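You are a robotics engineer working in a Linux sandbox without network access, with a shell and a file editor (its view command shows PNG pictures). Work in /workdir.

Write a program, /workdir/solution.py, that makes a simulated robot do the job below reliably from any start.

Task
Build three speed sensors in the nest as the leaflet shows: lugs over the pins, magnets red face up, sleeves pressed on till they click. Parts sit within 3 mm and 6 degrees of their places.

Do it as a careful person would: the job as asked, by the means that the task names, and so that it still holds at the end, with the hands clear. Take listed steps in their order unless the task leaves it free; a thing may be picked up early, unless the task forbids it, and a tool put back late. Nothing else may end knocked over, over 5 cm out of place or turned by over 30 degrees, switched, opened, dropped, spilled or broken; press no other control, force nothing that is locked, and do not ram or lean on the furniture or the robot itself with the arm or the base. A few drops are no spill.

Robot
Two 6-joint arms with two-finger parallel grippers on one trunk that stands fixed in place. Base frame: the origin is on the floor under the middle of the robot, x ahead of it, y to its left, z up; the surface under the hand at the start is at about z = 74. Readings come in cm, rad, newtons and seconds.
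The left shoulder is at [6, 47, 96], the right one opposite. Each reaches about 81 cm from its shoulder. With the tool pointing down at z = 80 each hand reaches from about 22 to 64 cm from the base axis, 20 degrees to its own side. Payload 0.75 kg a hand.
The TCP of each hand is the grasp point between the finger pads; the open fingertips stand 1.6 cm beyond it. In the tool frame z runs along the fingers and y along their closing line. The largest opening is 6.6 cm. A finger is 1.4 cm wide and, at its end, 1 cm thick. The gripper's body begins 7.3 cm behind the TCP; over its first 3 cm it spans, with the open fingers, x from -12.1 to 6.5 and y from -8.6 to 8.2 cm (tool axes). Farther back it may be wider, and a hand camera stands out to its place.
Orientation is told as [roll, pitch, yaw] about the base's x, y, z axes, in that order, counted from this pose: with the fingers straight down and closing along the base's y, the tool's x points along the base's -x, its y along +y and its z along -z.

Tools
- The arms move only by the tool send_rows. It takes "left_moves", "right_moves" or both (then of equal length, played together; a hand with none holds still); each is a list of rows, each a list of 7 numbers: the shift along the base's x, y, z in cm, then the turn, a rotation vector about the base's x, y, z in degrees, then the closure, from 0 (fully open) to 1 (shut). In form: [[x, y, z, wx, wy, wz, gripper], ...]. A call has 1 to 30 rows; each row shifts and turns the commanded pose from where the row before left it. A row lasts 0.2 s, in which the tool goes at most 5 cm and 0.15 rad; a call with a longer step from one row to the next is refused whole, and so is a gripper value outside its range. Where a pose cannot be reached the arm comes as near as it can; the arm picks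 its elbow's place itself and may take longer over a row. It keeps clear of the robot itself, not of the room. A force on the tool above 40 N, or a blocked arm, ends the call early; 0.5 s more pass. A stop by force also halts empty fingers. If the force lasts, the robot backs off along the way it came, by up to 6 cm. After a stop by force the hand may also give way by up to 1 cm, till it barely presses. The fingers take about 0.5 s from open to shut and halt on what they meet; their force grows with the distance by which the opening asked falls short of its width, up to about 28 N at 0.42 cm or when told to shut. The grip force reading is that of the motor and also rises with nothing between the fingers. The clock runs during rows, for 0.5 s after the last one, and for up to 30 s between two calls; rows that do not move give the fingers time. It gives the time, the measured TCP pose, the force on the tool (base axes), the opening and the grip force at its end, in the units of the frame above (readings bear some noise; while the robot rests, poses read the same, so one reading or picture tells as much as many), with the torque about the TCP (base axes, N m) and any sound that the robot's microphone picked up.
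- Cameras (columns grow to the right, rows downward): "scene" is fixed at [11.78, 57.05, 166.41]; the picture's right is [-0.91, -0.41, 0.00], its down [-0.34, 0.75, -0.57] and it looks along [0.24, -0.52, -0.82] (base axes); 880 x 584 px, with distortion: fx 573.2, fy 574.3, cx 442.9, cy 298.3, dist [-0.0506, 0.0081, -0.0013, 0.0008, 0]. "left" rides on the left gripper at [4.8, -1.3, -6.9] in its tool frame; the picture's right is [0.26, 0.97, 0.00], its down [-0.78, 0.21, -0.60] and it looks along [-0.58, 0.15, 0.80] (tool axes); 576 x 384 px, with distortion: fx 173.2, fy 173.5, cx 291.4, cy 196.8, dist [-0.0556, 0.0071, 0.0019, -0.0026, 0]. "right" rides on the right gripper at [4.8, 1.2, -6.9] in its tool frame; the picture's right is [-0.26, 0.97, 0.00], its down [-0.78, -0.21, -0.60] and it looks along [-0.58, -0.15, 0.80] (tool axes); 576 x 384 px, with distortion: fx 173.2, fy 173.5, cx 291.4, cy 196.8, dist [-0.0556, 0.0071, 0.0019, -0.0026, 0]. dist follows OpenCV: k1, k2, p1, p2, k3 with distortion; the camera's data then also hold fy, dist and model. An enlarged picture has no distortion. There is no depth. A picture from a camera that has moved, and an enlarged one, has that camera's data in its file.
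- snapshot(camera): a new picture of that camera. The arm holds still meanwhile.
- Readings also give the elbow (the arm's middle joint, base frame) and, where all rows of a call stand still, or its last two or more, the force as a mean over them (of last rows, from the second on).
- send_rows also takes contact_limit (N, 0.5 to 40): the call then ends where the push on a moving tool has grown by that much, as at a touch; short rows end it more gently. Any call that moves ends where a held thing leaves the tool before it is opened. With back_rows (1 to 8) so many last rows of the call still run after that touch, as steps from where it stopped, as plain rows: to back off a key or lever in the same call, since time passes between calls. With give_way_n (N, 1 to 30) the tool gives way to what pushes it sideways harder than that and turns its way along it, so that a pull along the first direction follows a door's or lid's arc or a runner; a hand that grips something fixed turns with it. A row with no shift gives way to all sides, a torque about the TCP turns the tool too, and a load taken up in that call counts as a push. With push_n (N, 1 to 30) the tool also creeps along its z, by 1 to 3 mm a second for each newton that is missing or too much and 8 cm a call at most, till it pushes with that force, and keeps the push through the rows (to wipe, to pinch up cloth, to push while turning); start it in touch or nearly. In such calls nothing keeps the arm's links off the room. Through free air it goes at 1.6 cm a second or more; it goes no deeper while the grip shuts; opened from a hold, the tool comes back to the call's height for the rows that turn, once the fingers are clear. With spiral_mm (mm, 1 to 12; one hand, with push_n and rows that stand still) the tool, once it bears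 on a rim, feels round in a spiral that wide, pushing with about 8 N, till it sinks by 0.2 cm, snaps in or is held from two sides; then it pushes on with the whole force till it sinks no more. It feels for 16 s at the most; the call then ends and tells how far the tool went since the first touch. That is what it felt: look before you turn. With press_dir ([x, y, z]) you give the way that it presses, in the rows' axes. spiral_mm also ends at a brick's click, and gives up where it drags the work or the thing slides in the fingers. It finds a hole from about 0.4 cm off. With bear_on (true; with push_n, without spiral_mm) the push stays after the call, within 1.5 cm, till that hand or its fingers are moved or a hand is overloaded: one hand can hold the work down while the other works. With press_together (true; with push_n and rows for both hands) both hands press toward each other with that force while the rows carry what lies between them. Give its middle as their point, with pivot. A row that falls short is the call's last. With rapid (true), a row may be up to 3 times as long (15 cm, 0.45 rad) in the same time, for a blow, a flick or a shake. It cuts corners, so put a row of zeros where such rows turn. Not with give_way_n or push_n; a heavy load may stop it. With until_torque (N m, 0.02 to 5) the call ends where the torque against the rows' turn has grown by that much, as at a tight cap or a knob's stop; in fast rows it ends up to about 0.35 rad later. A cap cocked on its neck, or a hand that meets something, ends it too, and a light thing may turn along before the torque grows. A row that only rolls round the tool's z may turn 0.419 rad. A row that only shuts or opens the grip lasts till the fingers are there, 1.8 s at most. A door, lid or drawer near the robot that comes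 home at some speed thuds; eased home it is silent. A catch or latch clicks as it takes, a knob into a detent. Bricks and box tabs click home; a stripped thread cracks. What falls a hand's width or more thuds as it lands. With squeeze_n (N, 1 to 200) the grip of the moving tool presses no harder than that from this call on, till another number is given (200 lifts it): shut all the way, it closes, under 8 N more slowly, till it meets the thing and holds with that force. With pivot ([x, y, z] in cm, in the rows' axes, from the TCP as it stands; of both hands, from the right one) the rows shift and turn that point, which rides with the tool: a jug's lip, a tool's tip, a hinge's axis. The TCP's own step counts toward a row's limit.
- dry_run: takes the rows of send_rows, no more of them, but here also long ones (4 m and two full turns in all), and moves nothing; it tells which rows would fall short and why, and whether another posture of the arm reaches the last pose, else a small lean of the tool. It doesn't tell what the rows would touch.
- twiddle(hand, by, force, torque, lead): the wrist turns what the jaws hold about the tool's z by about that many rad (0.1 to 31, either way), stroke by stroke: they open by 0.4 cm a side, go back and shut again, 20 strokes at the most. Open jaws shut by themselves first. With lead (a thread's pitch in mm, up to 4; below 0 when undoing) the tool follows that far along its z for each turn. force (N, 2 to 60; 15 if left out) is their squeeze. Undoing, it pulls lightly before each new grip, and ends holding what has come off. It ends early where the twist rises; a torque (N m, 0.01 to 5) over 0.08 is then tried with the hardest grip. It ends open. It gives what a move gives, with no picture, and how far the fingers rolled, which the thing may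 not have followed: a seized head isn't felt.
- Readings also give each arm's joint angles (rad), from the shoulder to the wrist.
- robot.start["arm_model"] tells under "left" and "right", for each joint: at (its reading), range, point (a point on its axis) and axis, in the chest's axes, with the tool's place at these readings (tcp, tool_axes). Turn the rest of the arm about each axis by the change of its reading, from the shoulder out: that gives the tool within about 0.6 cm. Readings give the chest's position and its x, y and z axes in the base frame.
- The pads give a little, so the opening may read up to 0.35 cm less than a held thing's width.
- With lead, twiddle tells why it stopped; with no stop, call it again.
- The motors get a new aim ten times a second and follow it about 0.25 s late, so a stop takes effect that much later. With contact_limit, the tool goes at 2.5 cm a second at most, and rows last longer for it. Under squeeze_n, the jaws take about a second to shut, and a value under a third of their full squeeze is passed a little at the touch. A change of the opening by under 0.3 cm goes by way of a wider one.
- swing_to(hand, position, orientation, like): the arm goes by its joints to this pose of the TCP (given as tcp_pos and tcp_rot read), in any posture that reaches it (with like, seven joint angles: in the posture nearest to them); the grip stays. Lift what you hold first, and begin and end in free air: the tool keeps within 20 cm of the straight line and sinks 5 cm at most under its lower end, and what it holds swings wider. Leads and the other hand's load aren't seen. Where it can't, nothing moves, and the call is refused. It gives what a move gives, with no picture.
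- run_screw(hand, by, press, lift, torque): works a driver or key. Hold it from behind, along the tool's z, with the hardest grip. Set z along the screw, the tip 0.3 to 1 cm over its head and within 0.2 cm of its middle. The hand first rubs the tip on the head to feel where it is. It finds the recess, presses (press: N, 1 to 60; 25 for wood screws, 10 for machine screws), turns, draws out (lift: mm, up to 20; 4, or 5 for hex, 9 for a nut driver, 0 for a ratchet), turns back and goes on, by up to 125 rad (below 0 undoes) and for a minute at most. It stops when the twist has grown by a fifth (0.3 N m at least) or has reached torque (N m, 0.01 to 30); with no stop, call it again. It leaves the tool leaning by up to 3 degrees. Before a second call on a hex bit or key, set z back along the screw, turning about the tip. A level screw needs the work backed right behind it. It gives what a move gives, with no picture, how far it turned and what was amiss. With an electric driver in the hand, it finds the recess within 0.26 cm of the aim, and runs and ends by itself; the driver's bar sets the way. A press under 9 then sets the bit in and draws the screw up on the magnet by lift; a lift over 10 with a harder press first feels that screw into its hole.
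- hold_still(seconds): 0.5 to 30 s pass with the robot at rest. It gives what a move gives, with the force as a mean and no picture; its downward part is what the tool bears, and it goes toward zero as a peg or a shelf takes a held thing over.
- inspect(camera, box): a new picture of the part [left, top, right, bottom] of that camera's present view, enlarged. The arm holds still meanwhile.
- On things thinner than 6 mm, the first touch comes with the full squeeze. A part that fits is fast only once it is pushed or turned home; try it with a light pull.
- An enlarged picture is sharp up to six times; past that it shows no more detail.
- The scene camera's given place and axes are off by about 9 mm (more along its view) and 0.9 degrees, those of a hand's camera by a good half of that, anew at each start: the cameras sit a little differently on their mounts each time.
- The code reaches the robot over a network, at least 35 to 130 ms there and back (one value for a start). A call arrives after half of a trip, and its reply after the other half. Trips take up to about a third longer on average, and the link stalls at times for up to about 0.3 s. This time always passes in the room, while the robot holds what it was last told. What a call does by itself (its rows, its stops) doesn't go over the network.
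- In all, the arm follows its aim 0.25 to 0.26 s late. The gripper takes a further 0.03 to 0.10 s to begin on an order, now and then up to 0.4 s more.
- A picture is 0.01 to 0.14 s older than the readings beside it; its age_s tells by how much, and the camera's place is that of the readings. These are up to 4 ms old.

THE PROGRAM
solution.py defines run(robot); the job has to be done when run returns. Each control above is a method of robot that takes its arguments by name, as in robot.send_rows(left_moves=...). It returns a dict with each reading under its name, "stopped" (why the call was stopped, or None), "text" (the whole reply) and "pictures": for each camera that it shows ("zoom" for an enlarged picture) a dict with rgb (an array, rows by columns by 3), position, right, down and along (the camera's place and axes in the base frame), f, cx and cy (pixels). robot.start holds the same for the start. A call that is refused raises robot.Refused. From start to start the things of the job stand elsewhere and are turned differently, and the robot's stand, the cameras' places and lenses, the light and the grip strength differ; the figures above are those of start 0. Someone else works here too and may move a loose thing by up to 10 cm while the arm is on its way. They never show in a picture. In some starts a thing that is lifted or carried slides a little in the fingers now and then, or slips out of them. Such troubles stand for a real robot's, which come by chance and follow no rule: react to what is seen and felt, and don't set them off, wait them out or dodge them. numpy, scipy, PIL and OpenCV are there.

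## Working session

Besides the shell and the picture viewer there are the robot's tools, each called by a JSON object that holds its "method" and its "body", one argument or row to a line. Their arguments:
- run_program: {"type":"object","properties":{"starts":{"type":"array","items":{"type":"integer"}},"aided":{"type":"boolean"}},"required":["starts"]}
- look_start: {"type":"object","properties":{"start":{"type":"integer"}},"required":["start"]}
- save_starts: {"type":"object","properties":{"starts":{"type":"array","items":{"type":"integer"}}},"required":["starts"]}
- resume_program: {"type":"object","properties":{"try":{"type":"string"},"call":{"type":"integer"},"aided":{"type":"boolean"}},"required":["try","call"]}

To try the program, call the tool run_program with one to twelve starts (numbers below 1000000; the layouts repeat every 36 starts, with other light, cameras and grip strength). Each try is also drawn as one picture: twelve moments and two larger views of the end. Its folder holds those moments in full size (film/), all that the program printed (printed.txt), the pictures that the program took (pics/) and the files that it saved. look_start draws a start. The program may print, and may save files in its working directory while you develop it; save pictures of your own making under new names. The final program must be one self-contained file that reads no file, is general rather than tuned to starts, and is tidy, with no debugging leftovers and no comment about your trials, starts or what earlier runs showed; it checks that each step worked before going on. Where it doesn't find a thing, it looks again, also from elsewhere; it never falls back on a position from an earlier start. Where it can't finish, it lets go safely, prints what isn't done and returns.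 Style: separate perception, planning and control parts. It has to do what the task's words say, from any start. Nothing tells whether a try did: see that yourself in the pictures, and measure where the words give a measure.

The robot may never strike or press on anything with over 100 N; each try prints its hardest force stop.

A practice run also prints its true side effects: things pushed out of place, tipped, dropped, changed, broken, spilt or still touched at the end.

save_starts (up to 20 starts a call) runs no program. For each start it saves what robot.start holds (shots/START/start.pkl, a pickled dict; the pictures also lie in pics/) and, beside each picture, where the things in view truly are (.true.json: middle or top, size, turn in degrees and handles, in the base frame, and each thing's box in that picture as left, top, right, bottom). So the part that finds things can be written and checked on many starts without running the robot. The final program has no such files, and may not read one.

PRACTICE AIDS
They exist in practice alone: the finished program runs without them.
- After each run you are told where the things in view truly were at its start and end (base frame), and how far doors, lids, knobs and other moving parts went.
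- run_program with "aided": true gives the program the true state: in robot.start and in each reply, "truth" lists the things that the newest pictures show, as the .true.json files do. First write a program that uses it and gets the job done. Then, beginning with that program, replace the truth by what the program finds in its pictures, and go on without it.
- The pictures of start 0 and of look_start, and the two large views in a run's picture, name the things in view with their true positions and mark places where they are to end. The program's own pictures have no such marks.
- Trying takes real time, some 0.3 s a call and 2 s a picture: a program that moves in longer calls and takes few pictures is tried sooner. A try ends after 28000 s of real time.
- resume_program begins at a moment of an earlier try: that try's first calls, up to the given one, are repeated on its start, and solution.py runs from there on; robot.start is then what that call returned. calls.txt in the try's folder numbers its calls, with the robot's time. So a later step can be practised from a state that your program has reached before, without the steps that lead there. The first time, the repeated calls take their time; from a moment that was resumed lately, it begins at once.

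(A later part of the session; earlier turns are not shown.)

```bash
cd /workdir && cat src/b_kin.py; cat dev/hooks.py; cat mk.py; cat lg; cat dev/u2.py; cat dev/q4.py; cat dev/st.py
```

```text
# ======================================================================================
# KINEMATICS
# ======================================================================================

SHOULDERS = {"left": np.array([6.0, 47, 96]), "right": np.array([6.0, -47, 96])}
UPPER_ARM, FOREARM, HAND = np.hypot(6.0, 30.0), 30.0, 20.0
ARM_BEND = np.arctan2(30.0, 6.0)
FLANGE = np.array([[0, 0, 1], [0, 1, 0], [-1, 0, 0.0]])
DOWN = np.diag([-1.0, 1.0, -1.0])
JOINT_LOW = np.array([-2.6, -1.5, 0.55, -2.6, 0.22, -2.85])     # clear of stops and singular postures
JOINT_HIGH = np.array([2.6, 1.17, 2.9, 2.6, 2.12, 2.85])


def spin(axis, angles):
    """Rotation matrices about the x, y or z axis (0, 1, 2), for any array of angles."""
    angles = np.asarray(angles, float)
    R = np.zeros(angles.shape + (3, 3))
    i, j = (axis + 1) % 3, (axis + 2) % 3
    R[..., axis, axis] = 1
    R[..., i, i] = R[..., j, j] = np.cos(angles)
    R[..., j, i] = np.sin(angles)
    R[..., i, j] = -np.sin(angles)
    return R


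def tool_axes(azimuth, lean=0.0):
    """The tool pointing down, hand camera away from `azimuth`, fingers leaning towards it."""
    return spin(2, azimuth) @ spin(1, -np.asarray(lean)) @ DOWN


def forward(shoulder, q):
    """Tool poses for joint angles q (..., 6)."""
    upper = spin(2, q[..., 0]) @ spin(1, q[..., 1])
    fore = upper @ spin(1, q[..., 2] - np.pi / 2)
    hand = fore @ spin(0, q[..., 3]) @ spin(1, q[..., 4]) @ spin(0, q[..., 5])
    return pose(hand @ FLANGE, shoulder + upper @ [6.0, 0, 30] + FOREARM * fore[..., 0] + HAND * hand[..., 0])


def inverse(shoulder, T):
    """Joint angles, elbow up, for tool poses T (..., 4, 4); out of reach the arm is stretched."""
    w = T[..., :3, 3] - HAND * T[..., :3, 2] - shoulder
    span = np.linalg.norm(w, axis=-1)
    rise = np.arcsin(w[..., 2] / span)
    spread = (UPPER_ARM ** 2 - FOREARM ** 2) / span
    q0 = np.arctan2(w[..., 1], w[..., 0])
    q1 = ARM_BEND - rise - np.arccos(np.clip((span + spread) / (2 * UPPER_ARM), -1, 1))
    slope = np.arccos(np.clip((span - spread) / (2 * FOREARM), -1, 1)) - rise
    M = np.swapaxes(spin(2, q0) @ spin(1, slope), -1, -2) @ T[..., :3, :3] @ FLANGE.T
    return np.stack([q0, q1, np.pi / 2 + slope - q1, np.arctan2(M[..., 1, 0], -M[..., 2, 0]),
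                     np.arccos(np.clip(M[..., 0, 0], -1, 1)),
                     np.arctan2(M[..., 0, 1], M[..., 0, 2])], -1)


def joint_room(q):
    """How far (rad) the joints are inside their comfortable ranges; below 0 outside."""
    return np.minimum(q - JOINT_LOW, JOINT_HIGH - q).min(-1)


def joint_loads(shoulder, q):
    """The pull of the hand's weight on each joint, in units of a usual load."""
    heights = forward(shoulder, q[..., None, :] + 1e-4 * np.eye(7, 6, -1))[..., 2, :] @ [-2, 0, -10, 1]
    return (heights[..., :1] - heights[..., 1:]) / 1e-4 / [30, 30, 30, 10, 10, 2]


class Calibration:
    """What lies between an arm's joint readings and the true place of its tool.

    The values, in units of their usual size: joint offsets, joint sag under load, a small shift
    and turn at the flange, and the height of the stand.
    """
    USUAL = np.r_[0.02, 0.01, 0.01, 0.05, 0.05, 0.05, 1e-5, 0.003, 0.003, 0.004, 0.004, 0.002,
                  [0.15] * 3, [0.005] * 3, 0.15]

    def __init__(self, shoulder, values=0.0):
        self.offsets, self.sag, flange, lift = np.split(values * self.USUAL, [6, 12, 18])
        self.shoulder, self.flange = shoulder + lift * UP, nudged(np.eye(4), flange)

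    def errors(self, q):
        return self.offsets + self.sag * joint_loads(self.shoulder, q)

    def tool(self, q):
        return forward(self.shoulder, q + self.errors(q)) @ self.flange

    def slopes(self, q, point):
        """How a point in the tool's frame shifts, and how the tool turns, with each joint (columns)."""
        poses = self.tool(q + 1e-4 * np.eye(7, 6, -1)) @ pose(None, point)
        return difference(poses[1:], poses[0]).T / 1e-4

    def joints(self, T):
        """The joint readings at which the tool truly is at T."""
        q = inverse(self.shoulder, T @ inv(self.flange))
        return q - self.errors(q - self.offsets)


# ---------------- development hooks ----------------
import pickle,sys,time,traceback,os
np.set_printoptions(precision=2,suppress=True,linewidth=200)
class Dev:
    calls=0;clock=0;pics=0;views=[];fits=[];steps=[];log=None;truth=None;job=None
def say(*a):
    print(f'[{Dev.calls} {Dev.clock:.0f}s]',*a,file=Dev.log,flush=True)
class Spy:
    def __init__(s,robot): s.r=robot;s.start=robot.start;s.Refused=robot.Refused
    def __getattr__(s,name):
        def call(**kw):
            r=getattr(s.r,name)(**kw);Dev.calls+=1;Dev.clock=r.get('clock',Dev.clock);Dev.pics+=len(r['pictures'])
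            if r.get('truth'): Dev.truth=r['truth']
            if name!='inspect':
                Dev.steps.append((Dev.calls,kw,{k:v for k,v in r.items() if k not in('pictures','text','truth')}))
                extra=[l for l in r['text'].split('\n') if any(w in l.lower() for w in('sound','click','thud','hear','short'))]
                if r['stopped'] or extra: say('   !!',r['stopped'],extra)
            return r
        return call
def short(T,solid=None):
    p=T[:3,3] if solid is None else apply(T,solid.middle)
    return f'{p} tilt {angle(T[:3,2],UP)/DEG:.1f} yaw {heading(T[:3,0])/DEG:.0f}'
def hook(owner,name,after=None,before=None):
    f=owner[name] if isinstance(owner,dict) else getattr(owner,name)
    def g(*a,**k):
        if before: before(*a,**k)
        r=f(*a,**k)
        if after: after(r,*a,**k)
        return r
    if isinstance(owner,dict): owner[name]=g
    else: setattr(owner,name,g)
def _view(v,arm,point,half,**k):
    v.n=Dev.pics;Dev.views.append(dict(n=v.n,call=Dev.calls,side=arm.side,T=v.T,f=v.f,c=v.centre,fingers=v.fingers,target=point,gains=arm.gains,mount=arm.mount,width=arm.width,by=sys._getframe(2).f_code.co_name))
def _name(solid): return next((k.name for k in KINDS if k.solid.creases is solid.creases),'nest' if solid is NEST else 'other')
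def _fit(tag,views,solid,fit,T0=None):
    Dev.fits.append(dict(tag=tag,views=[v.n for v in views],solid=_name(solid),bodies=solid.bodies,T=fit.T,T0=T0,edges=fit.edges,colour=fit.colour,count=fit.count,call=Dev.calls))
    d='' if T0 is None else f'moved {apply(fit.T,solid.middle)-apply(T0,solid.middle)} {difference(fit.T,T0)[3:]/DEG}'
    say(f'  #{len(Dev.fits)-1} {tag} {_name(solid)} e{fit.edges:.2f} c{fit.colour:.2f} n{fit.count}',short(fit.T,solid) if T0 is None else d)
G=globals()
hook(Arm,'view',_view)
hook(G,'identify',lambda r,views,place,*a:_fit('identify',views,r[1].solid,r[0]) if r[1] else say('  identify nothing',place))
hook(G,'track',lambda r,views,thing,*a:_fit(sys._getframe(2).f_code.co_name,views,thing.solid,r,thing.T))
hook(G,'fit_held',lambda r,view,kind,tool,held,o:_fit('held',[view],kind.solid,r or Fit(tool@held),tool@held))
hook(G,'fit_mount',lambda r,p,o,m:say('mount',None if r is None else difference(r,m)*[1,1,1,57,57,57]))
hook(G,'fit_nest',lambda r,v,g,rad:r is None and say('nest missed',v.n))
hook(G,'fit_leaflet',lambda r,v:say('leaflet',None if r is None else short(r)))
hook(Mosaic,'boards',lambda r,*a:say('boards',[short(b.T) for b in r]))
hook(Scout,'calibrate',lambda r,s:say('nest',short(s.bench.nest.T),[(a.calibration.offsets*1e3).round() for a in s.arms]))
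hook(Journey,'best_stop',lambda r,j,arm,held,o:say('  stop',r and (short(r[0]),bool(r[1]))))
def _rt(a,v): o=direction(a.q[0]);return (10*np.array([v@o,v@np.cross(UP,o)])).round(1)
def _lower(r,a,g,point=FINGERTIP,clear=0,patience=1):
    say(f'  {"lowered" if clear else "lined"}: left {r:.2f} rt {_rt(a,a.offset(g,point))} turn {(difference(a.tool,g)[3:]/DEG).round(1)} Fz {a.reply[a.side+"_wrist_force"][2]}',*Dev.trace);Dev.trace=[]
hook(Arm,'lower',_lower)
Dev.trace=[]
hook(Arm,'sink',None,lambda a,d,m,p:Dev.trace.append(_rt(a,m) if m.any() else f'z{apply(a.tool,p)[2]:.2f}'))
hook(Arm,'close',lambda r,a:say('  closed',a.width,a.reply[a.side+'_finger_force']))
hook(Arm,'bear',lambda r,a,F,*x,**k:F>0 and say('  bear',round(F),apply(a.tool,FINGERTIP),a.reply[a.side+'_wrist_force']))
hook(G,'fit_top',lambda r,v,head,stack:_fit('top',[v],stack[-1].solid,r,head@pose(None,stack[-1].seat*UP)))
hook(Scout,'gauge',lambda r,s,i:say('  gauge',i,r and round(r[1],2)))
def _grasp(r,j,terrain,T,near=None):
    if sys._getframe(2).f_code.co_name=='pick':
        W=T@r.tool;say(f'  grasp {r.arm.side} cost {r.cost:.1f} d {r.diameter} lean {np.arcsin(-W[2,0])/DEG:.0f} az {heading(W[:3,1])/DEG-90:.0f} q {inverse(r.arm.shoulder,W)}')
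hook(Journey,'best_grasp',_grasp)
hook(Job,'move',None,lambda j,part,index,jo:say('MOVE',part.kind.name,short(part.T,part.solid),'to',index,'stops',len(jo.stops)))
def _state(job):
    kind=job.bench.next_kind()
    if job.unchecked or not kind: return
    robots=[a.robot for a in job.arms]
    for a in job.arms: a.robot=None
    pickle.dump(dict(arms=[{k:(v.__dict__ if k=='calibration' else v) for k,v in a.__dict__.items()} for a in job.arms],active=job.scout.active and job.scout.active.side,
        nest=job.bench.nest.T,leaflet=job.bench.leaflet and job.bench.leaflet.T,boards=[(BOARDS.index(b.solid),b.T) for b in job.bench.boards],loose=[(KINDS.index(t.kind),t.T) for t in job.bench.loose],
        built=[[KINDS.index(k) for k in b] for b in job.bench.built],table=job.bench.table,last=job.last_seen,snapped=job.snapped),open(f'state{Dev.calls}.pkl','wb'))
    for a,r in zip(job.arms,robots): a.robot=r
    say('STATE',kind.name)
hook(Job,'advance',None,_state)
def _setback(*a,**k):
    Dev.bad+=1
    if Dev.bad>Dev.limit: raise GiveUp('dev limit')
Dev.bad=0;Dev.limit=8
hook(Job,'attempt',lambda r,j,step,*a:r or step.__name__=='park' or _setback())
def restore(job,path):
    S=pickle.load(open(path,'rb'));b=job.bench
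    for a,d in zip(job.arms,S['arms']):
        a.calibration.__dict__.update(d['calibration']);a.__dict__.update({k:v for k,v in d.items() if k not in('robot','calibration')})
        if a.side==S['active']: job.scout.active=a
    b.nest=Thing(NEST,S['nest']);b.leaflet=None if S['leaflet'] is None else Thing(LEAFLET,S['leaflet']);b.boards=[Thing(BOARDS[i],T) for i,T in S['boards']]
    b.loose=[Thing(KINDS[i].solid,T,KINDS[i]) for i,T in S['loose']];b.built=[[KINDS[i] for i in k] for k in S['built']];b.table=S['table'];job.last_seen=S['last'];job.snapped=S.get('snapped',set())
_print=print
def print(*a,**k):
    _print(*a,**k)
    if 'file' not in k: say('>>',*a)
_run=run
def run(robot):
    Dev.log=open('log.txt','w');t0=time.process_time()
    if RESUME:
        Dev.calls=RESUME[1];Job.prepare=lambda j:restore(j,f'/workdir/runs/{RESUME[0]}/state{RESUME[1]}.pkl')
        if 'left' not in robot.start['pictures']:
            st=pickle.load(open('/workdir/shots/0/start.pkl','rb'));robot.start.update({k:v for k,v in st.items() if k not in robot.start or k=='pictures'})
    try: _run(Spy(robot))
    except Exception: say(traceback.format_exc());_print(traceback.format_exc()[-600:])
    say('END cpu',round(time.process_time()-t0));pickle.dump((Dev.views,Dev.fits,Dev.steps),open('log.pkl','wb'))
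#!/usr/bin/env python3
"""mk.py final | dev [try call] [extra.py]"""
import glob,sys
s=''.join(open(f).read() for f in sorted(glob.glob('/workdir/src/*.py')))
a=sys.argv[1:]
if a[0]!='final':
    extra=[x for x in a[1:] if x.endswith('.py')];a=[x for x in a if x not in extra]
    s+=f'\nRESUME={(a[1],int(a[2])) if len(a)>2 else None}\n'+open('/workdir/dev/hooks.py').read()+''.join(open(x).read() for x in extra)
compile(s,'solution.py','exec');open('/workdir/solution.py','w').write(s)
#!/bin/bash
# lg run from to : compact log by call numbers
awk -v a=$2 -v b=$3 '{n=substr($1,2)+0; if(n>=a&&n<=b)print}' runs/$1/log.txt | grep -v "${4:-recheck\|STATE}" | sed 's/  */ /g;s/\[ /[/g;s/ \]/]/g;s/^\[\([0-9]*\) [0-9]*s\]/\1/' | cut -c1-${5:-200}
exec(open('/workdir/dev/q4.py').read().split("if __name__")[0])
for run,n,i in (('028_start47',919,2),('028_start55',713,0)):
    job=state(run,n);b=job.bench;kind=b.next_kind();print(run,n)
    for part in b.parts(kind): print(part.middle,part.T[:3,2]);show(job,part,i)
exec(open('/workdir/dev/q2.py').read())
def show(job,part,index):
    b=job.bench;t=time.time();J=job.detour(part,index);T=part.T;ter=b.terrain(part);T=ter.settled(part)
    for step in range(4):
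        g=J.best_grasp(ter,T)
        if not np.isfinite(g.cost): print('   no grasp');break
        W=T@g.tool;held=inv(g.tool);S,seat=J.best_stop(g.arm,held,g.diameter+GRIP_ROOM);V=S@g.tool
        print(f'   {g.arm.side} {g.cost:.1f} d{g.diameter} z{apply(g.tool,FINGERTIP)[2]:.1f} lean {np.arcsin(-W[2,0])/DEG:.0f} roll {np.arcsin(W[2,1])/DEG:.0f} q{inverse(g.arm.shoulder,W).round(1)} -> {S[:3,3].round(0)} tilt {angle(S[:3,2],UP)/DEG:.0f} lean {np.arcsin(-V[2,0])/DEG:.0f} roll {np.arcsin(V[2,1])/DEG:.0f} q{inverse(g.arm.shoulder,V).round(1)}',seat)
        if seat: break
        T=S
    print('   t',round(time.time()-t))
if __name__=='__main__':
  for run,n,i in (('022_start4',270,1),('022_start12',562,2),('022_start2',479,2),('022_start15',753,0)):
    job=fixed(run,n);b=job.bench;kind=b.next_kind();print(run)
    for part in b.parts(kind): show(job,part,i)
exec(open('/workdir/dev/core.py').read())
class FakeArm:
    def __init__(s,d): s.load=None;s.__dict__.update(d);c=Calibration(s.shoulder);c.__dict__.update(d['calibration']);s.calibration=c
    tool=property(lambda s:s.calibration.tool(s.q))
def state(run,n):
    S=pickle.load(open(f'/workdir/runs/{run}/state{n}.pkl','rb'));job=Job.__new__(Job);job.arms=[FakeArm(d) for d in S['arms']];b=job.bench=Bench()
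    b.nest=Thing(NEST,S['nest']);b.leaflet=None if S['leaflet'] is None else Thing(LEAFLET,S['leaflet']);b.boards=[Thing(BOARDS[i],T) for i,T in S['boards']]
    b.loose=[Thing(KINDS[i].solid,T,KINDS[i]) for i,T in S['loose']];b.built=[[KINDS[i] for i in k] for k in S['built']];b.table=S['table'];return job
```

```bash
cd /workdir && for r in 030_start48 030_start45 030_start40; do echo == $r; grep -n ">>\|!!" runs/$r/log.txt | cut -c1-150; done
```

```text
== 030_start48
30:[184 407s] >> Setback: the part has slipped out of the fingers
67:[265 584s] >> Setback: a head is not where it was seen
93:[329 710s] >> Setback: the fingers did not close on the head
112:[370 816s] >> Setback: a head is not where it was seen
158:[477 984s] >> Setback: the head does not go in
385:[1014 1706s]    !! None ['heard: snap']
405:[1058 1757s]    !! None ['heard: snap']
424:[1099 1806s]    !! None ['heard: snap']
438:[1112 1825s] >> Sensor 1 is built.
439:[1112 1825s] >> Sensor 2 is built.
440:[1112 1825s] >> Sensor 3 is built.
== 030_start45
138:[507 1345s]    !! stopped in row 11 (left hand): the held thing left the tool; the commanded pose is now the measured one []
139:[507 1345s] >> Setback: the part has slipped out of the fingers
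238:[731 1753s] >> Setback: a magnet is not where it was seen
398:[1157 2446s]    !! None ['heard: snap']
424:[1202 2502s]    !! None ['heard: snap']
451:[1266 2579s]    !! None ['heard: snap']
467:[1284 2606s] >> Sensor 1 is built.
468:[1284 2606s] >> Sensor 2 is built.
469:[1284 2606s] >> Sensor 3 is built.
== 030_start40
85:[313 633s] >> Setback: a head is not where it was seen
315:[810 1355s]    !! None ['heard: snap']
336:[853 1411s]    !! None ['heard: snap']
355:[894 1466s]    !! None ['heard: snap']
370:[909 1489s] >> Sensor 1 is built.
371:[909 1489s] >> Sensor 2 is built.
372:[909 1489s] >> Sensor 3 is built.
```

```bash
cd /workdir && ./lg 030_start48 150 500 "recheck\|STATE" 210
```

```text
153 #10 identify sleeve e0.81 c1.00 n382 [66.66 -32.51 75.59] tilt 0.1 yaw 0
157 #11 identify coil e0.74 c0.81 n399 [47.13 -36.45 75.53] tilt 0.1 yaw 0
162 #12 identify head e0.84 c0.96 n409 [33.83 31.72 77.18] tilt 0.1 yaw -73
166 #13 identify head e0.84 c0.82 n432 [41.33 40.08 77.17] tilt 0.0 yaw -94
170 #14 identify magnet e0.79 c0.92 n354 [60.06 35.67 74.41] tilt 0.2 yaw -0
170 MOVE head [33.83 31.72 77.18] tilt 0.0 yaw -73 to 2 stops 1
170 grasp left cost 0.3 d 1.88 lean 8 az -118 q [-0.44 0.31 2.21 -0.22 0.64 1.79]
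172 #15 confirm head e0.93 c0.90 n209 moved [0.02 0.01 0.05] [0.03 0.01 0.13]
172 grasp left cost 0.3 d 1.88 lean 8 az -118 q [-0.44 0.31 2.21 -0.22 0.64 1.79]
176 #17 confirm head e0.92 c0.94 n414 moved [-0.02 0.01 -0.04] [0.04 0.03 -0.05]
182 lined: left 0.00 rt [-0.6 -0.7] turn [-0. -0.2 0.2] Fz 5.9 [-0.9 0.7] [-0.5 0.5] [-0.2 0.6] [0.3 -1.5] [-1.2 1.4]
183 closed 1.75 19.7
184 >> Setback: the part has slipped out of the fingers
194 #18 identify head e0.52 c0.77 n462 [31.32 31.44 75.81] tilt 65.5 yaw -83
196 #19 identify head e0.57 c0.75 n703 [31.31 31.44 75.79] tilt 65.4 yaw -83
196 MOVE head [41.33 40.08 77.17] tilt 0.0 yaw -94 to 2 stops 1
196 grasp left cost 0.3 d 1.88 lean 7 az -139 q [-0.16 0.42 2. -0.14 0.81 2.36]
198 #20 confirm head e0.88 c0.84 n209 moved [-0. 0. 0.02] [-0.05 -0.07 -0.05]
198 grasp left cost 0.3 d 1.88 lean 7 az -139 q [-0.16 0.42 2. -0.14 0.81 2.36]
202 #21 confirm head e0.88 c0.90 n414 moved [-0. 0.01 -0.02] [-0.01 -0.1 0.03]
208 lined: left 0.04 rt [-0.2 0.2] turn [0.2 0.1 -0.2] Fz 5.0 [-0. 0.3] [-0.3 -0.3] [-0.9 -0.2] [0.2 -0.] [0.1 0.2]
209 closed 1.75 19.7
211 #22 held head e0.85 c0.98 n176 moved [0.01 0.02 -0.01] [-0.56 -0.29 0.02]
211 stop ('[46.31 4.92 76.5] tilt 0.0 yaw 1', True)
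213 #23 find_station nest e0.81 c1.00 n150 moved [-0.01 0.02 -0.07] [0. -0.07 0.01]
214 #24 held head e0.84 c0.95 n176 moved [-0.01 0.01 -0.] [0.02 0.1 0.02]
219 lined: left 0.02 rt [0.6 -0.1] turn [-0. 0.1 -0.3] Fz 4.3 [0.7 -1.3] [-0.2 -0.5] [-1. 1.] [-0.2 1.]
226 lowered: left 0.14 rt [-0. -0.2] turn [-0.2 -0.1 -0.1] Fz 10.0 [0.6 -0.1] [1.3 -0.1] z76.08 z75.75 z75.49 z75.06 z74.92
232 #25 fit_station head e0.86 c1.00 n204 moved [0. 0.01 -0.06] [-0.06 0.01 -0.13]
232 gauge 2 -0.06
232 MOVE head [57.45 3.02 77.2] tilt 0.0 yaw 146 to 0 stops 145
232 grasp left cost 5.9 d 1.88 lean 30 az -49 q [-0.68 1.02 0.92 -0.13 0.69 0.25]
234 #26 confirm head e0.82 c0.90 n209 moved [0.01 0.04 0.04] [-0.15 -0.02 -0.]
234 grasp left cost 5.9 d 1.88 lean 30 az -49 q [-0.68 1.02 0.92 -0.13 0.69 0.25]
238 #27 confirm head e0.81 c0.90 n415 moved [-0. 0. -0.01] [-0.14 -0.02 -0.06]
243 lined: left -0.06 rt [0.2 1.1] turn [-0.2 0.1 -0.1] Fz 4.0 [-1.9 -0.1] [-0.9 0.1] [-0.7 -0.3] [-0.5 -0.8]
244 closed 1.74 20.3
246 #28 held head e0.00 c0.00 n0 moved [0. 0. 0.] [0. 0. 0.]
246 stop ('[34.18 0. 75.5] tilt 0.0 yaw -180', False)
248 #29 held head e0.00 c0.00 n0 moved [0. 0. 0.] [0. 0. 0.]
252 lined: left 2.10 rt [3.6 3.] turn [0. -0.7 1.] Fz 14.6 [3. 2.] [3.2 1.9] [2.9 2.]
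257 lined: left 1.54 rt [3.1 1.4] turn [-0.2 -0.6 0.2] Fz 13.5 [2. -2.1] [2.1 0.4] [3.2 1.2] [3. 1.6]
258 lowered: left 2.26 rt [3.1 0.9] turn [-0.3 -0.6 0.3] Fz 17.1 [3.1 1.4]
261 MOVE head [35.2 -0.24 79.07] tilt 0.6 yaw -180 to 0 stops 1
261 grasp right cost 0.3 d 1.88 lean -1 az -210 q [1.04 0.86 1.08 -0.01 1.2 -1.58]
265 #30 confirm head e0.29 c0.62 n208 moved [-0.98 0. -0.05] [1.56 -1.5 -1.24]
265 >> Setback: a head is not where it was seen
273 #31 identify head e0.88 c0.92 n414 [34.31 0.38 76.79] tilt 30.2 yaw 175
273 MOVE head [34.31 0.38 76.79] tilt 30.2 yaw 175 to 0 stops 1
273 grasp right cost 3.8 d 1.88 lean -23 az -5 q [0.91 1.13 0.67 0.34 1.56 0.96]
275 #32 confirm head e0.84 c0.95 n207 moved [-0.03 0.03 -0.03] [-0.17 -0.07 -0.19]
275 grasp right cost 3.7 d 1.88 lean -23 az -5 q [0.91 1.13 0.67 0.33 1.56 0.96]
279 #33 confirm head e0.82 c0.92 n410 moved [-0.01 -0.02 -0.] [-0.01 -0.03 -0.01]
288 lined: left -0.32 rt [-1.3 0.1] turn [0. -0.1 0.] Fz -5.4 [-0.7 0.4] [-1.2 -0.8] [-0.6 -1.1] [0.5 -0.1] [1.1 -0.1] [1.5 -0.2] [1. 0.] [1.3 -0.2]
289 closed 1.75 19.9
291 #34 held head e0.83 c0.82 n173 moved [-0.05 -0.12 0.12] [1.67 0.38 0.76]
291 stop ('[46.5 -10.08 76.5] tilt 0.0 yaw 1', True)
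294 #35 find_station nest e0.88 c1.00 n136 moved [-0. -0.06 -0.07] [0.1 -0. 0.14]
295 #36 held head e0.86 c0.84 n173 moved [0. 0. 0.] [0.22 0.05 -0.05]
302 lined: left -0.09 rt [0.3 0.2] turn [0.1 0.3 0.1] Fz 3.5 [-1.6 0.5] [-1.4 -0.2] [-0.5 -0.] [0.4 0.1] [0.3 -0.] [0.4 -0.]
308 lowered: left 0.14 rt [-0.6 -0.8] turn [0.3 -0.2 -0.1] Fz 7.0 [0.3 0.2] z76.02 z75.77 z75.54 z75.05 z74.92
314 #37 fit_station head e0.88 c0.97 n229 moved [-0.1 -0.07 -0.11] [0.19 0.1 0.]
314 gauge 0 -0.11
314 MOVE head [31.31 31.44 75.79] tilt 65.4 yaw -83 to 1 stops 289
314 grasp left cost 6.9 d 1.88 lean -28 az 13 q [-0.35 0.52 2. -0.35 1.04 -0.33]
317 #38 confirm head e0.59 c0.77 n234 moved [-0.03 0.01 -0.01] [-0.2 0.27 -0.04]
317 grasp left cost 6.9 d 1.88 lean -28 az 13 q [-0.35 0.52 2. -0.35 1.05 -0.32]
321 #39 confirm head e0.56 c0.74 n453 moved [0. 0.01 -0.] [0.06 0.04 -0.05]
327 lined: left -0.08 rt [-0.1 0.] turn [-0.2 0.4 0.1] Fz 4.4 [-0.8 0.6] [-0.3 0.7] [0.1 1.] [-0.1 -1.8] [0.3 0.8]
328 closed 1.22 20.2
329 >> Setback: the fingers did not close on the head
339 #40 identify head e0.75 c0.73 n444 [28.7 31.1 74.77] tilt 114.4 yaw -76
339 MOVE head [28.7 31.1 74.77] tilt 114.4 yaw -76 to 1 stops 289
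339 grasp left cost 23.7 d 0.6 lean 9 az 20 q [-0.76 0.27 2.49 0.44 0.3 -1.53]
341 #41 confirm head e0.71 c0.73 n241 moved [0. -0.02 0.05] [-1.6 -0.82 -0.53]
341 grasp left cost 25.0 d 0.6 lean 10 az 26 q [-0.83 0.35 2.33 0.38 0.6 -1.59]
345 #42 confirm head e0.69 c0.64 n394 moved [-0.01 -0.01 -0.04] [0.04 -0.18 -0.]
350 lined: left -0.04 rt [0.7 -0.6] turn [-0.1 0.1 -0.] Fz 5.3 [1. -0.] [-0.3 0.6] [-0.3 0.2] [-0.2 -0.]
351 closed 0.43 19.5
353 #43 held head e0.00 c0.00 n0 moved [0. 0. 0.] [0. 0. 0.]
353 stop ('[56.57 28.31 75.69] tilt 106.7 yaw -173', False)
356 #44 held head e0.60 c1.00 n63 moved [-0.06 -0.58 0.13] [-12.2 1.62 -5.21]
361 lined: left 0.05 rt [0.1 -0.3] turn [0. -0. -0.1] Fz 3.4 [-1.6 -1.6] [-1. 0.3] [-0.7 -0.3] [0.1 -0.1]
364 lowered: left 0.25 rt [1.6 2.1] turn [-0.1 -0.8 -0.2] Fz 9.0 [0.1 -0.3] z75.12 z74.89
367 MOVE head [57.23 30.12 74.84] tilt 107.0 yaw -173 to 1 stops 289
367 grasp left cost 14.8 d 0.6 lean -32 az -258 q [-0.08 0.81 1.48 -0.75 0.86 -1.36]
370 #45 confirm head e0.25 c0.60 n257 moved [0.73 0.48 0.15] [2.69 -1.02 0.79]
370 >> Setback: a head is not where it was seen
379 #46 identify head e0.80 c0.71 n487 [57.73 30.17 75.18] tilt 89.8 yaw -161
379 MOVE head [57.73 30.17 75.18] tilt 89.8 yaw -161 to 1 stops 289
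379 grasp left cost 5.8 d 0.6 lean 45 az -72 q [-0.02 0.8 1.58 -1.1 0.86 2.01]
381 #47 confirm head e0.81 c0.89 n226 moved [0.01 -0.01 0.03] [-0.26 0.09 0.22]
381 grasp left cost 5.8 d 0.6 lean 45 az -71 q [-0.02 0.8 1.58 -1.11 0.86 2.01]
385 #48 confirm head e0.83 c0.90 n442 moved [-0. -0.01 -0.] [-0.1 -0.03 0.05]
390 lined: left 0.09 rt [0.2 0.8] turn [-0.1 0. -0.2] Fz 3.2 [-2.9 -2.9] [-0.2 -0.1] [-0.6 0.7] [-0.4 0.]
391 closed 0.49 19.9
393 #49 held head e0.64 c0.67 n70 moved [-0.19 0.26 0.12] [0.8 -1.95 0.93]
393 stop ('[46.41 -2.58 76.5] tilt 0.0 yaw 1', True)
396 #50 find_station nest e0.84 c1.00 n114 moved [0.03 -0. -0.02] [-0.02 -0.04 -0.01]
397 #51 held head e0.45 c0.50 n88 moved [-0.44 -0.09 -0.27] [-7.96 3.26 1.63]
397 stop ('[46.41 -2.58 76.5] tilt 0.0 yaw 1', True)
399 #52 find_station nest e0.96 c1.00 n113 moved [-0.01 -0. -0.02] [-0.02 0.18 -0.05]
400 #53 held head e0.43 c0.50 n89 moved [0.01 0.01 0.06] [0.3 -0.07 0.16]
405 lined: left -0.03 rt [-0.3 0.2] turn [0.3 0.2 0.] Fz 3.3 [-0.1 -0.1] [-1.1 -0.6] [-0.6 1.2] [-1.6 0.6]
407 lowered: left 1.64 rt [2.7 0.1] turn [-0.3 -0.2 0.4] Fz 5.4 [-0.3 0.2] [0.4 0.8]
408 #54 held head e0.00 c0.00 n0 moved [0. 0. 0.] [0. 0. 0.]
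409 stop ('[46.41 -2.58 76.5] tilt 0.0 yaw 1', True)
411 #55 find_station nest e0.96 c1.00 n111 moved [-0.01 -0.01 0.02] [-0.03 0.2 -0.07]
412 #56 held head e0.00 c0.00 n0 moved [0. 0. 0.] [0. 0. 0.]
417 lined: left 0.04 rt [1.4 0.4] turn [0. 0. -0.2] Fz 4.5 [-1.1 -2.2] [-1.5 -0.3] [-0.8 0.7] [-0.4 -0.5]
426 lined: left -0.05 rt [-1.5 -0.3] turn [-0. -0.3 -0.2] Fz 3.5 [-0.2 -1.1] [0.2 0.9] [1.8 0.7] [1.5 0.4] [1.8 -0.1] [0.4 -0.3] [-1.1 -0.4] [-1.2 0.5]
431 lined: left -0.06 rt [0.1 0.1] turn [0.1 0.4 0.2] Fz 3.3 [-1.5 -0.3] [0.2 0.3] [-0.2 0.8] [-1.3 -0.5]
433 lowered: left 1.59 rt [1. -0.1] turn [-0.2 0.1 0.3] Fz 5.2 [0.1 0.1] [0.6 0.1]
434 bear 3 [46.49 -3.07 81.49] [-5.6, 3.5, 8.6]
436 #57 held head e0.00 c0.00 n0 moved [0. 0. 0.] [0. 0. 0.]
438 lowered: left 1.22 rt [2.2 -5.7] turn [-0. -1.4 -0.8] Fz 8.7 z76.29 z76.17
439 #58 held head e0.00 c0.00 n0 moved [0. 0. 0.] [0. 0. 0.]
440 stop ('[46.41 -2.58 76.5] tilt 0.0 yaw 1', True)
442 #59 find_station nest e0.79 c1.00 n110 moved [0. -0. 0.] [-0.01 0.02 -0.02]
443 #60 held head e0.49 c0.62 n77 moved [-0.02 0.06 -0.11] [1.01 0.24 -1.05]
449 lined: left -0.11 rt [1.3 1.1] turn [0.3 0.1 0.3] Fz 4.9 [-0.9 -0.2] [-1.7 -0.3] [0.8 0.] [-0.4 -0.1] [-0.6 0.]
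456 lined: left 0.05 rt [0.5 0.5] turn [0.1 -0.2 0.1] Fz 4.1 [2.6 -0.4] [0.9 -0.6] [-0.7 0.4] [-0.9 0.4] [-0.5 1.1] [-0.1 -0.9]
460 lowered: left 1.20 rt [2. -1.2] turn [-0.4 -0.4 0.4] Fz 6.8 [0.5 0.5] [1.2 -0.7] z76.21 z76.04
461 bear 3 [46.52 -3.32 81.22] [10.8, -10.2, 8.2]
463 #61 held head e0.49 c1.00 n61 moved [0.34 0.71 0.52] [2.42 -4.89 0.38]
464 #62 held head e0.00 c0.00 n0 moved [0. 0. 0.] [0. 0. 0.]
465 stop ('[46.41 -2.58 76.5] tilt 0.0 yaw 1', True)
467 #63 find_station nest e0.96 c1.00 n113 moved [0.03 -0.02 0.02] [-0.03 0.24 -0.02]
468 #64 held head e0.00 c0.00 n0 moved [0. 0. 0.] [0. 0. 0.]
473 lined: left -0.14 rt [-1.1 0.1] turn [0.1 0.4 0.2] Fz 2.8 [-2. -1.3] [-1.9 0.5] [0.5 -1.1] [0.4 0.6]
475 lowered: left 1.45 rt [2.4 -2.7] turn [-1. 0.1 0.5] Fz 5.4 [-1.1 0.1] [-0.7 0.1]
476 #65 held head e0.34 c1.00 n62 moved [-0.18 -0.29 0.79] [29.18 -5.38 4.71]
477 >> Setback: the head does not go in
477 stop ('[55.79 22.75 75.69] tilt 106.7 yaw 157', False)
480 #66 held head e0.00 c0.00 n0 moved [0. 0. 0.] [0. 0. 0.]
485 lined: left -0.03 rt [-1.5 -0.9] turn [0.2 0.7 0.] Fz 0.9 [0.2 2.] [-0.4 0.3] [-1.2 0.4] [0.2 -0.8]
487 lowered: left 0.37 rt [-0. 0.] turn [-0. 0.1 0.2] Fz 4.7 [-1.5 -0.9] z74.60
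490 MOVE head [57. 24. 74.93] tilt 106.8 yaw 158 to 1 stops 289
490 grasp left cost 14.7 d 0.6 lean -32 az 72 q [-0.18 1.05 0.97 -0.57 1.29 -1.25]
493 #67 confirm head e0.77 c0.62 n260 moved [-0.37 -0.66 0.02] [0.46 0.7 0.21]
493 grasp left cost 14.6 d 0.6 lean -31 az 72 q [-0.2 1.05 0.97 -0.56 1.29 -1.27]
497 #69 confirm head e0.81 c0.64 n501 moved [-0.06 -0.03 -0.09] [-1.09 -0.03 0.48]
```

```bash
cd /workdir && cat dev/pv.py && python3 dev/pv.py 030_start48 238 246 248 194 196 317 393 397 400
```

```text
"""pv.py run call... : pictures taken at these calls, with the believed plates drawn in"""
exec(open('/workdir/dev/st.py').read())
import os
def pics(run):
    V,F,S=pickle.load(open(f'/workdir/runs/{run}/log.pkl','rb'));P=sorted(glob.glob(f'/workdir/runs/{run}/pics/*zoom.png'),key=lambda f:int(os.path.basename(f).split('_')[0]))
    return V,F,S,P
def view_of(run,d):
    f=[p for p in glob.glob(f'/workdir/runs/{run}/pics/*zoom.png')];f.sort(key=lambda f:int(os.path.basename(f).split('_')[0]))
    rgb=np.array(Image.open(f[d['n']-1]).convert('RGB'))*d['gains']
    return View(dict(rgb=rgb,f=d['f'],cx=d['c'][0],cy=d['c'][1]),d['T'],d['fingers'],d['target'])
if __name__=='__main__':
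    run=sys.argv[1];V,F,S,P=pics(run);ims=[]
    for c in map(int,sys.argv[2:]):
        d=min(V,key=lambda d:abs(d['call']-c));v=view_of(run,d);im=None
        ns=[n for n in sorted(int(f[5:-4]) for f in os.listdir(f'/workdir/runs/{run}') if f.startswith('state'))];b=state(run,max([n for n in ns if n<=c] or ns[:1])).bench
        for t in b.plates(): im=draw(v,t.solid,t.T,im=im,col=(0,255,255))
        for f in F:
            if d['n']==f['views'][-1] and f['solid'] in [k.name for k in KINDS]: im=draw(v,[k for k in KINDS if k.name==f['solid']][0].solid,f['T'],im=im)
        cv2.putText(im,f"{d['call']} {d['by']}",(3,14),0,.45,(255,0,255),1);ims.append(im)
    sheet(ims,min(len(ims),2 if len(ims)<5 else 3))
```

View /tmp/m.png

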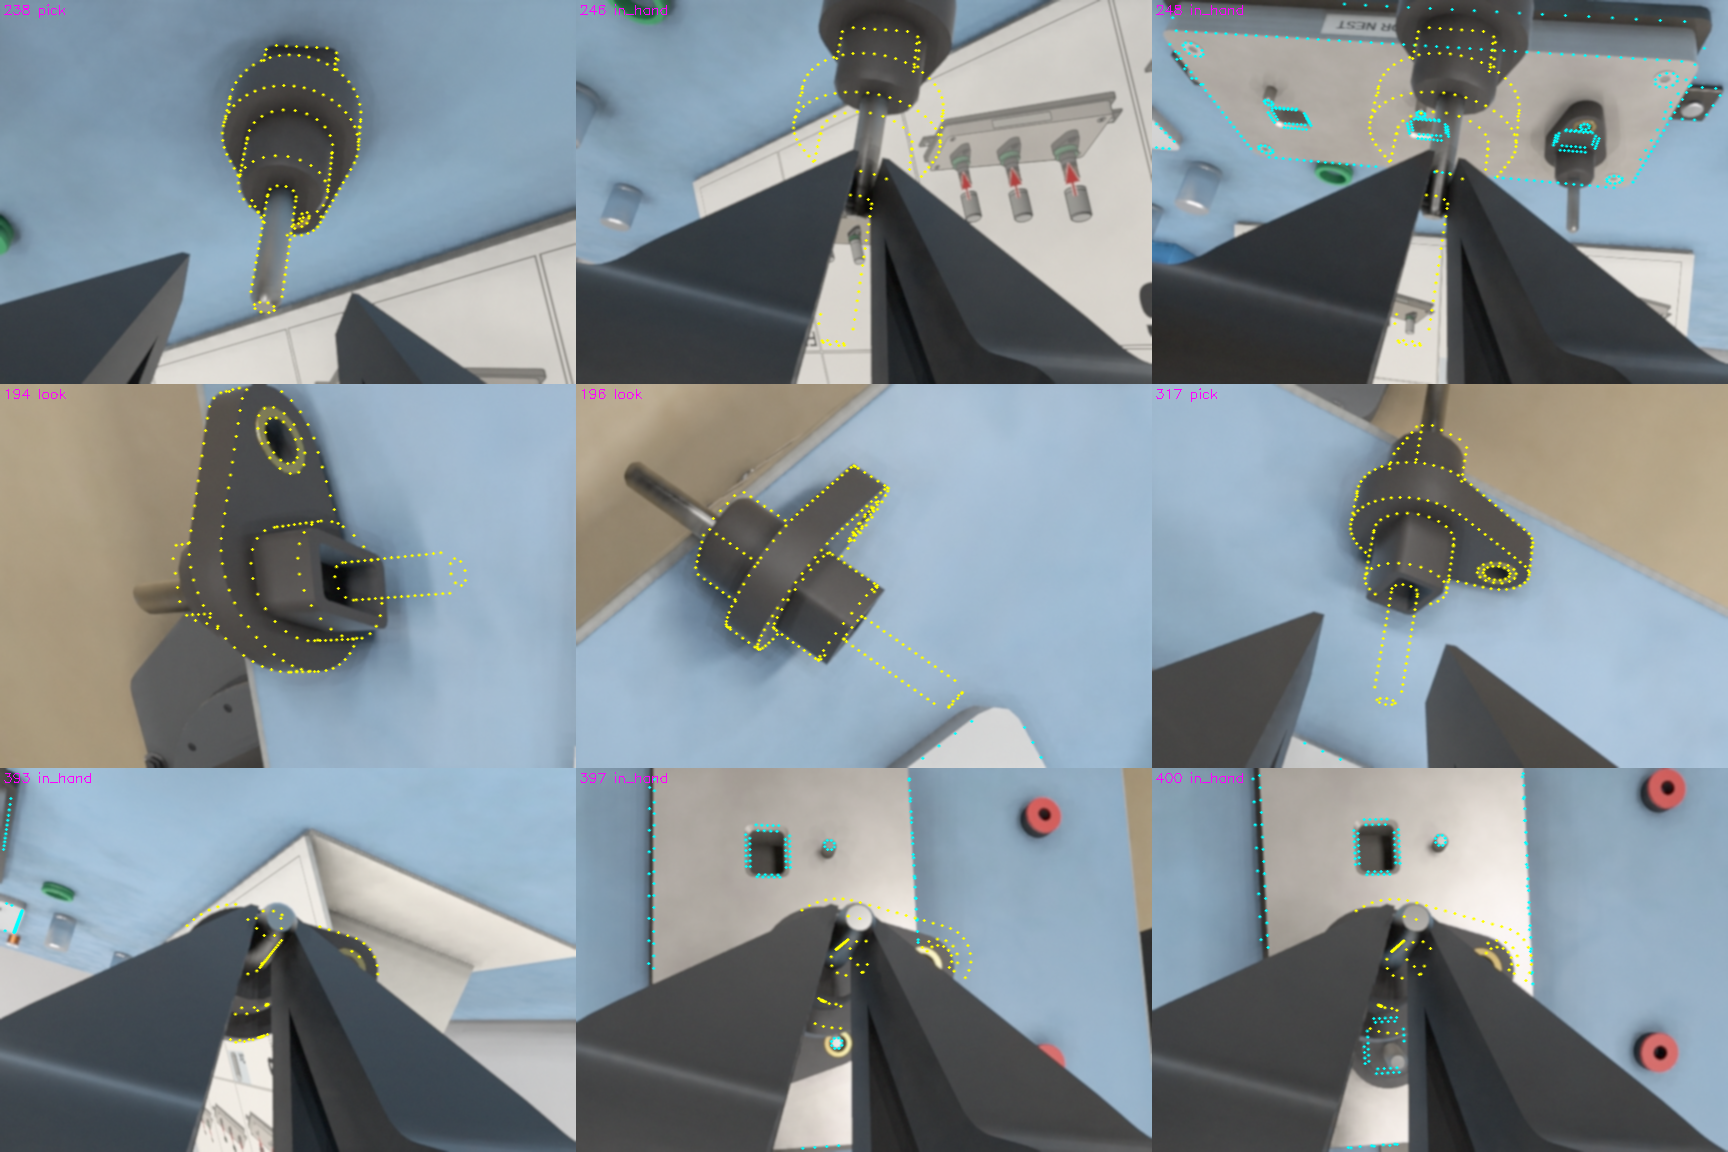

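```bash
cd /workdir && cat src/c_solid.py | sed -n 1,114p; cat dev/ed.py; cat dev/core.py | head -30
```

```text
# ======================================================================================
# SHAPES: how things look (edges, colours) and what room they take (bodies)
# ======================================================================================

def arc(radius, z, count, centre=(0, 0), start=0.0, end=2 * np.pi):
    """Edge points with their tangents (n x 6) on a level circle."""
    a = start + (np.arange(count) + 0.5) / count * (end - start)
    return np.c_[centre[0] + radius * np.cos(a), centre[1] + radius * np.sin(a), np.full(count, z),
                 -np.sin(a), np.cos(a), np.zeros(count)]


def line(a, b, count):
    a, b = np.asarray(a, float), np.asarray(b, float)
    share = (np.arange(count)[:, None] + 0.5) / count
    return np.c_[a + share * (b - a), np.tile(unit(b - a), (count, 1))]


def rectangle(hx, hy, corner, z, step, centre=(0, 0)):
    """The straight edges of a level rectangle with rounded corners."""
    x, y = hx - corner, hy - corner
    nx, ny = (max(2, round(2 * half / step)) for half in (x, y))
    sides = [line([s * hx, -y, z], [s * hx, y, z], ny) for s in (1, -1)]
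    sides += [line([-x, s * hy, z], [x, s * hy, z], nx) for s in (1, -1)]
    return np.vstack(sides) + [*centre, 0, 0, 0, 0]


def teardrop(radius, small, length, z):
    """The outline round a circle and a smaller one that lies `length` along -x."""
    a = np.pi - np.arccos((radius - small) / length)
    flanks = [line(radius * direction(s * a) + [0, 0, z], small * direction(s * a) + [-length, 0, z], 10)
              for s in (1, -1)]
    return np.vstack([arc(radius, z, 28, (0, 0), -a, a), arc(small, z, 10, (-length, 0), a, 2 * np.pi - a),
                      *flanks])


def tube(radius, low, high, bore=0.0, centre=(0, 0)):
    return (*centre, radius, radius, radius, low, high, bore or -1e3)


def block(hx, hy, low, high, corner=0.0, centre=(0, 0)):
    return (*centre, hx, hy, corner, low, high, -1e3)


class Solid:
    """A rigid thing in its own frame.

    creases: edges fixed on it; walls: (radius, low, high, x) of cylinders, whose outline moves
    with the eye; bodies: tubes and blocks; marks: points on it, by colour; skin: how deep an
    edge may lie in the bodies and still show.
    """
    SIGHT_STEPS = np.cumsum(np.linspace(0.06, 0.5, 20))

    def __init__(self, creases, bodies, walls=(), marks=None, skin=0.03):
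        self.creases, self.walls, self.skin = np.vstack(creases), walls, skin
        self.bodies = np.array(bodies, np.float32)
        self.marks = {name: np.vstack(points)[:, :3] for name, points in (marks or {}).items()}
        low = (self.bodies[:, [0, 1, 5]] - self.bodies[:, [2, 3, 5]] * [1, 1, 0]).min(0)
        high = (self.bodies[:, [0, 1, 6]] + self.bodies[:, [2, 3, 6]] * [1, 1, 0]).max(0)
        self.middle, self.half = (low + high) / 2, (high - low) / 2
        self.radius = float(np.linalg.norm(self.creases[:, :3] - self.middle, axis=1).max())

    def distance(self, points):
        """Signed distance of points from the surface."""
        cx, cy, hx, hy, corner, low, high, bore = self.bodies.T
        p = np.asarray(points, np.float32)[..., None]
        x, y, z = p[..., 0, :] - cx, p[..., 1, :] - cy, p[..., 2, :]
        a, b = np.abs(x) - (hx - corner), np.abs(y) - (hy - corner)
        side = np.sqrt(np.maximum(a, 0) ** 2 + np.maximum(b, 0) ** 2) + np.minimum(np.maximum(a, b), 0)
        side, end = np.maximum(side - corner, bore - np.sqrt(x * x + y * y)), np.maximum(low - z, z - high)
        outside = np.sqrt(np.maximum(side, 0) ** 2 + np.maximum(end, 0) ** 2)
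        return (outside + np.minimum(np.maximum(side, end), 0)).min(-1)

    def shows(self, points, eye):
        rays = points[:, None] + unit(eye - points)[:, None] * self.SIGHT_STEPS[:, None]
        return self.distance(rays).min(1) > -self.skin

    def all_edges(self, eye):
        edges = [self.creases]
        for radius, low, high, x in self.walls:
            sight = eye[:2] - [x, 0]
            spread = np.arccos(min(radius / (norm(sight) + 1e-9), 1))
            for side in (1, -1):
                foot = x * EX + radius * direction(heading(sight) + side * spread)
                edges.append(line(foot + low * UP, foot + high * UP, max(3, round(6 * (high - low)))))
        return np.vstack(edges)

    def edges(self, eye, every=1):
        """The edges that an eye sees."""
        edges = self.all_edges(eye)[::every]
        return edges[self.shows(edges[:, :3], eye)]

    def behind(self, other, height):
        """The same solid, partly hidden by another one that stands at `height` on its axis."""
        both = copy.copy(self)
        both.bodies = np.vstack([self.bodies, other.bodies + np.float32([0, 0, 0, 0, 0, height, height, 0])])
        return both

    def surface(self):
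        """Points all over a small solid, or all over the top of a large one."""
        step, grids = 0.12, []
        for cx, cy, hx, hy, _, low, high, _ in self.bodies:
            spans = [(cx - hx, cx + hx), (cy - hy, cy + hy), (low if self.radius < 6 else high, high)]
            axes = [np.linspace(a, b, int(np.ceil((b - a) / step)) + 1) for a, b in spans]
            grids.append(np.stack(np.meshgrid(*axes), -1).reshape(-1, 3))
        points = np.vstack(grids)
        return points[np.abs(self.distance(points) + step / 2) < step * 0.7]

    def resting(self, R, place, floor):
        """The pose with axes R whose middle is over `place` and whose lowest point is at `floor`."""
        T = pose(R, np.r_[place[:2], 0] - R @ self.middle)
        return shifted(T, (floor - apply(T, self.creases[:, :3])[:, 2].min()) * UP)
def sub(p,*pairs):
    p='/workdir/'+p;s=open(p).read()
    for a,b in pairs:
        assert s.count(a)==1,(p,a,s.count(a));s=s.replace(a,b)
    open(p,'w').write(s)
def span(p,a,b,new):
    p='/workdir/'+p;s=open(p).read();assert s.count(a)==1,(a,s.count(a));i=s.index(a);j=s.index(b,i) if b else len(s);open(p,'w').write(s[:i]+new+s[j:])
import pickle,json,glob,time,sys
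from PIL import Image
for f in sorted(glob.glob('/workdir/src/*.py')): exec(compile(open(f).read(),f,'exec'))
np.set_printoptions(precision=3,suppress=True,linewidth=170)
def sheet(ims,cols,out='/tmp/m.png'):
    h=max(i.shape[0] for i in ims);w=max(i.shape[1] for i in ims)
    W=np.zeros((h*((len(ims)+cols-1)//cols),w*cols,3),np.uint8)
    for k,i in enumerate(ims): W[k//cols*h:k//cols*h+i.shape[0],k%cols*w:k%cols*w+i.shape[1]]=i
    Image.fromarray(W).save(out)
def draw(v,solid,T,k=1,crop=None,text=None,im=None,col=(255,255,0)):
    if im is None: im=cv2.resize((255*(v.image.clip(0,255)/255.)**.7).astype(np.uint8),None,fx=k,fy=k,interpolation=cv2.INTER_CUBIC)
    L=v.local(apply(T,solid.edges(apply(inv(T),v.eye))[:,:3]))
    for u in v.pixels(L[v.sees(L)]): cv2.circle(im,tuple(np.round(((u+.5)*k-.5)*16).astype(int)),14,col,-1,cv2.LINE_AA,4)
    if crop:
        c=v.pixels(v.local(apply(T,solid.middle)))*k;im=cv2.getRectSubPix(im,(crop,crop),tuple(map(float,c)))
    if text: cv2.putText(im,text,(3,14),0,.45,(255,0,255),1)
    return im
SH={'left':np.array([6,47.,96]),'right':np.array([6,-47.,96])}
def campose(p):
    u,_,v=np.linalg.svd(np.array([p['right'],p['down'],p['along']]).T);return pose(u@v,p['position'])
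def load2(run,want=lambda t:True):
    log=pickle.load(open(f'/workdir/runs/{run}/log.pkl','rb'));o=[];n=2;F=sorted(glob.glob(f'/workdir/runs/{run}/pics/*.png'));st=log[0][2]
    M={h:inv(pose(Rotation.from_euler('xyz',st[h+'_tcp_rot']).as_matrix()@DOWN,st[h+'_tcp_pos']))@campose(st['pictures'][h]) for h in SH}
    for k,c,d in log:
        if k in('move','start'): last=d;continue
        n+=1
        if k.startswith('zoom') and want(d['tag']):
            p=d['pictures']['zoom'];h=k[5:];v=View(dict(p,rgb=np.array(Image.open(F[n]).convert('RGB'))),campose(p));v.hand=h;v.width=last[h+'_width'];v.tag=d['tag']
            v.q=inverse(SH[h],v.T@inv(M[h]));v.M=M[h];o.append(v)
    return o
```

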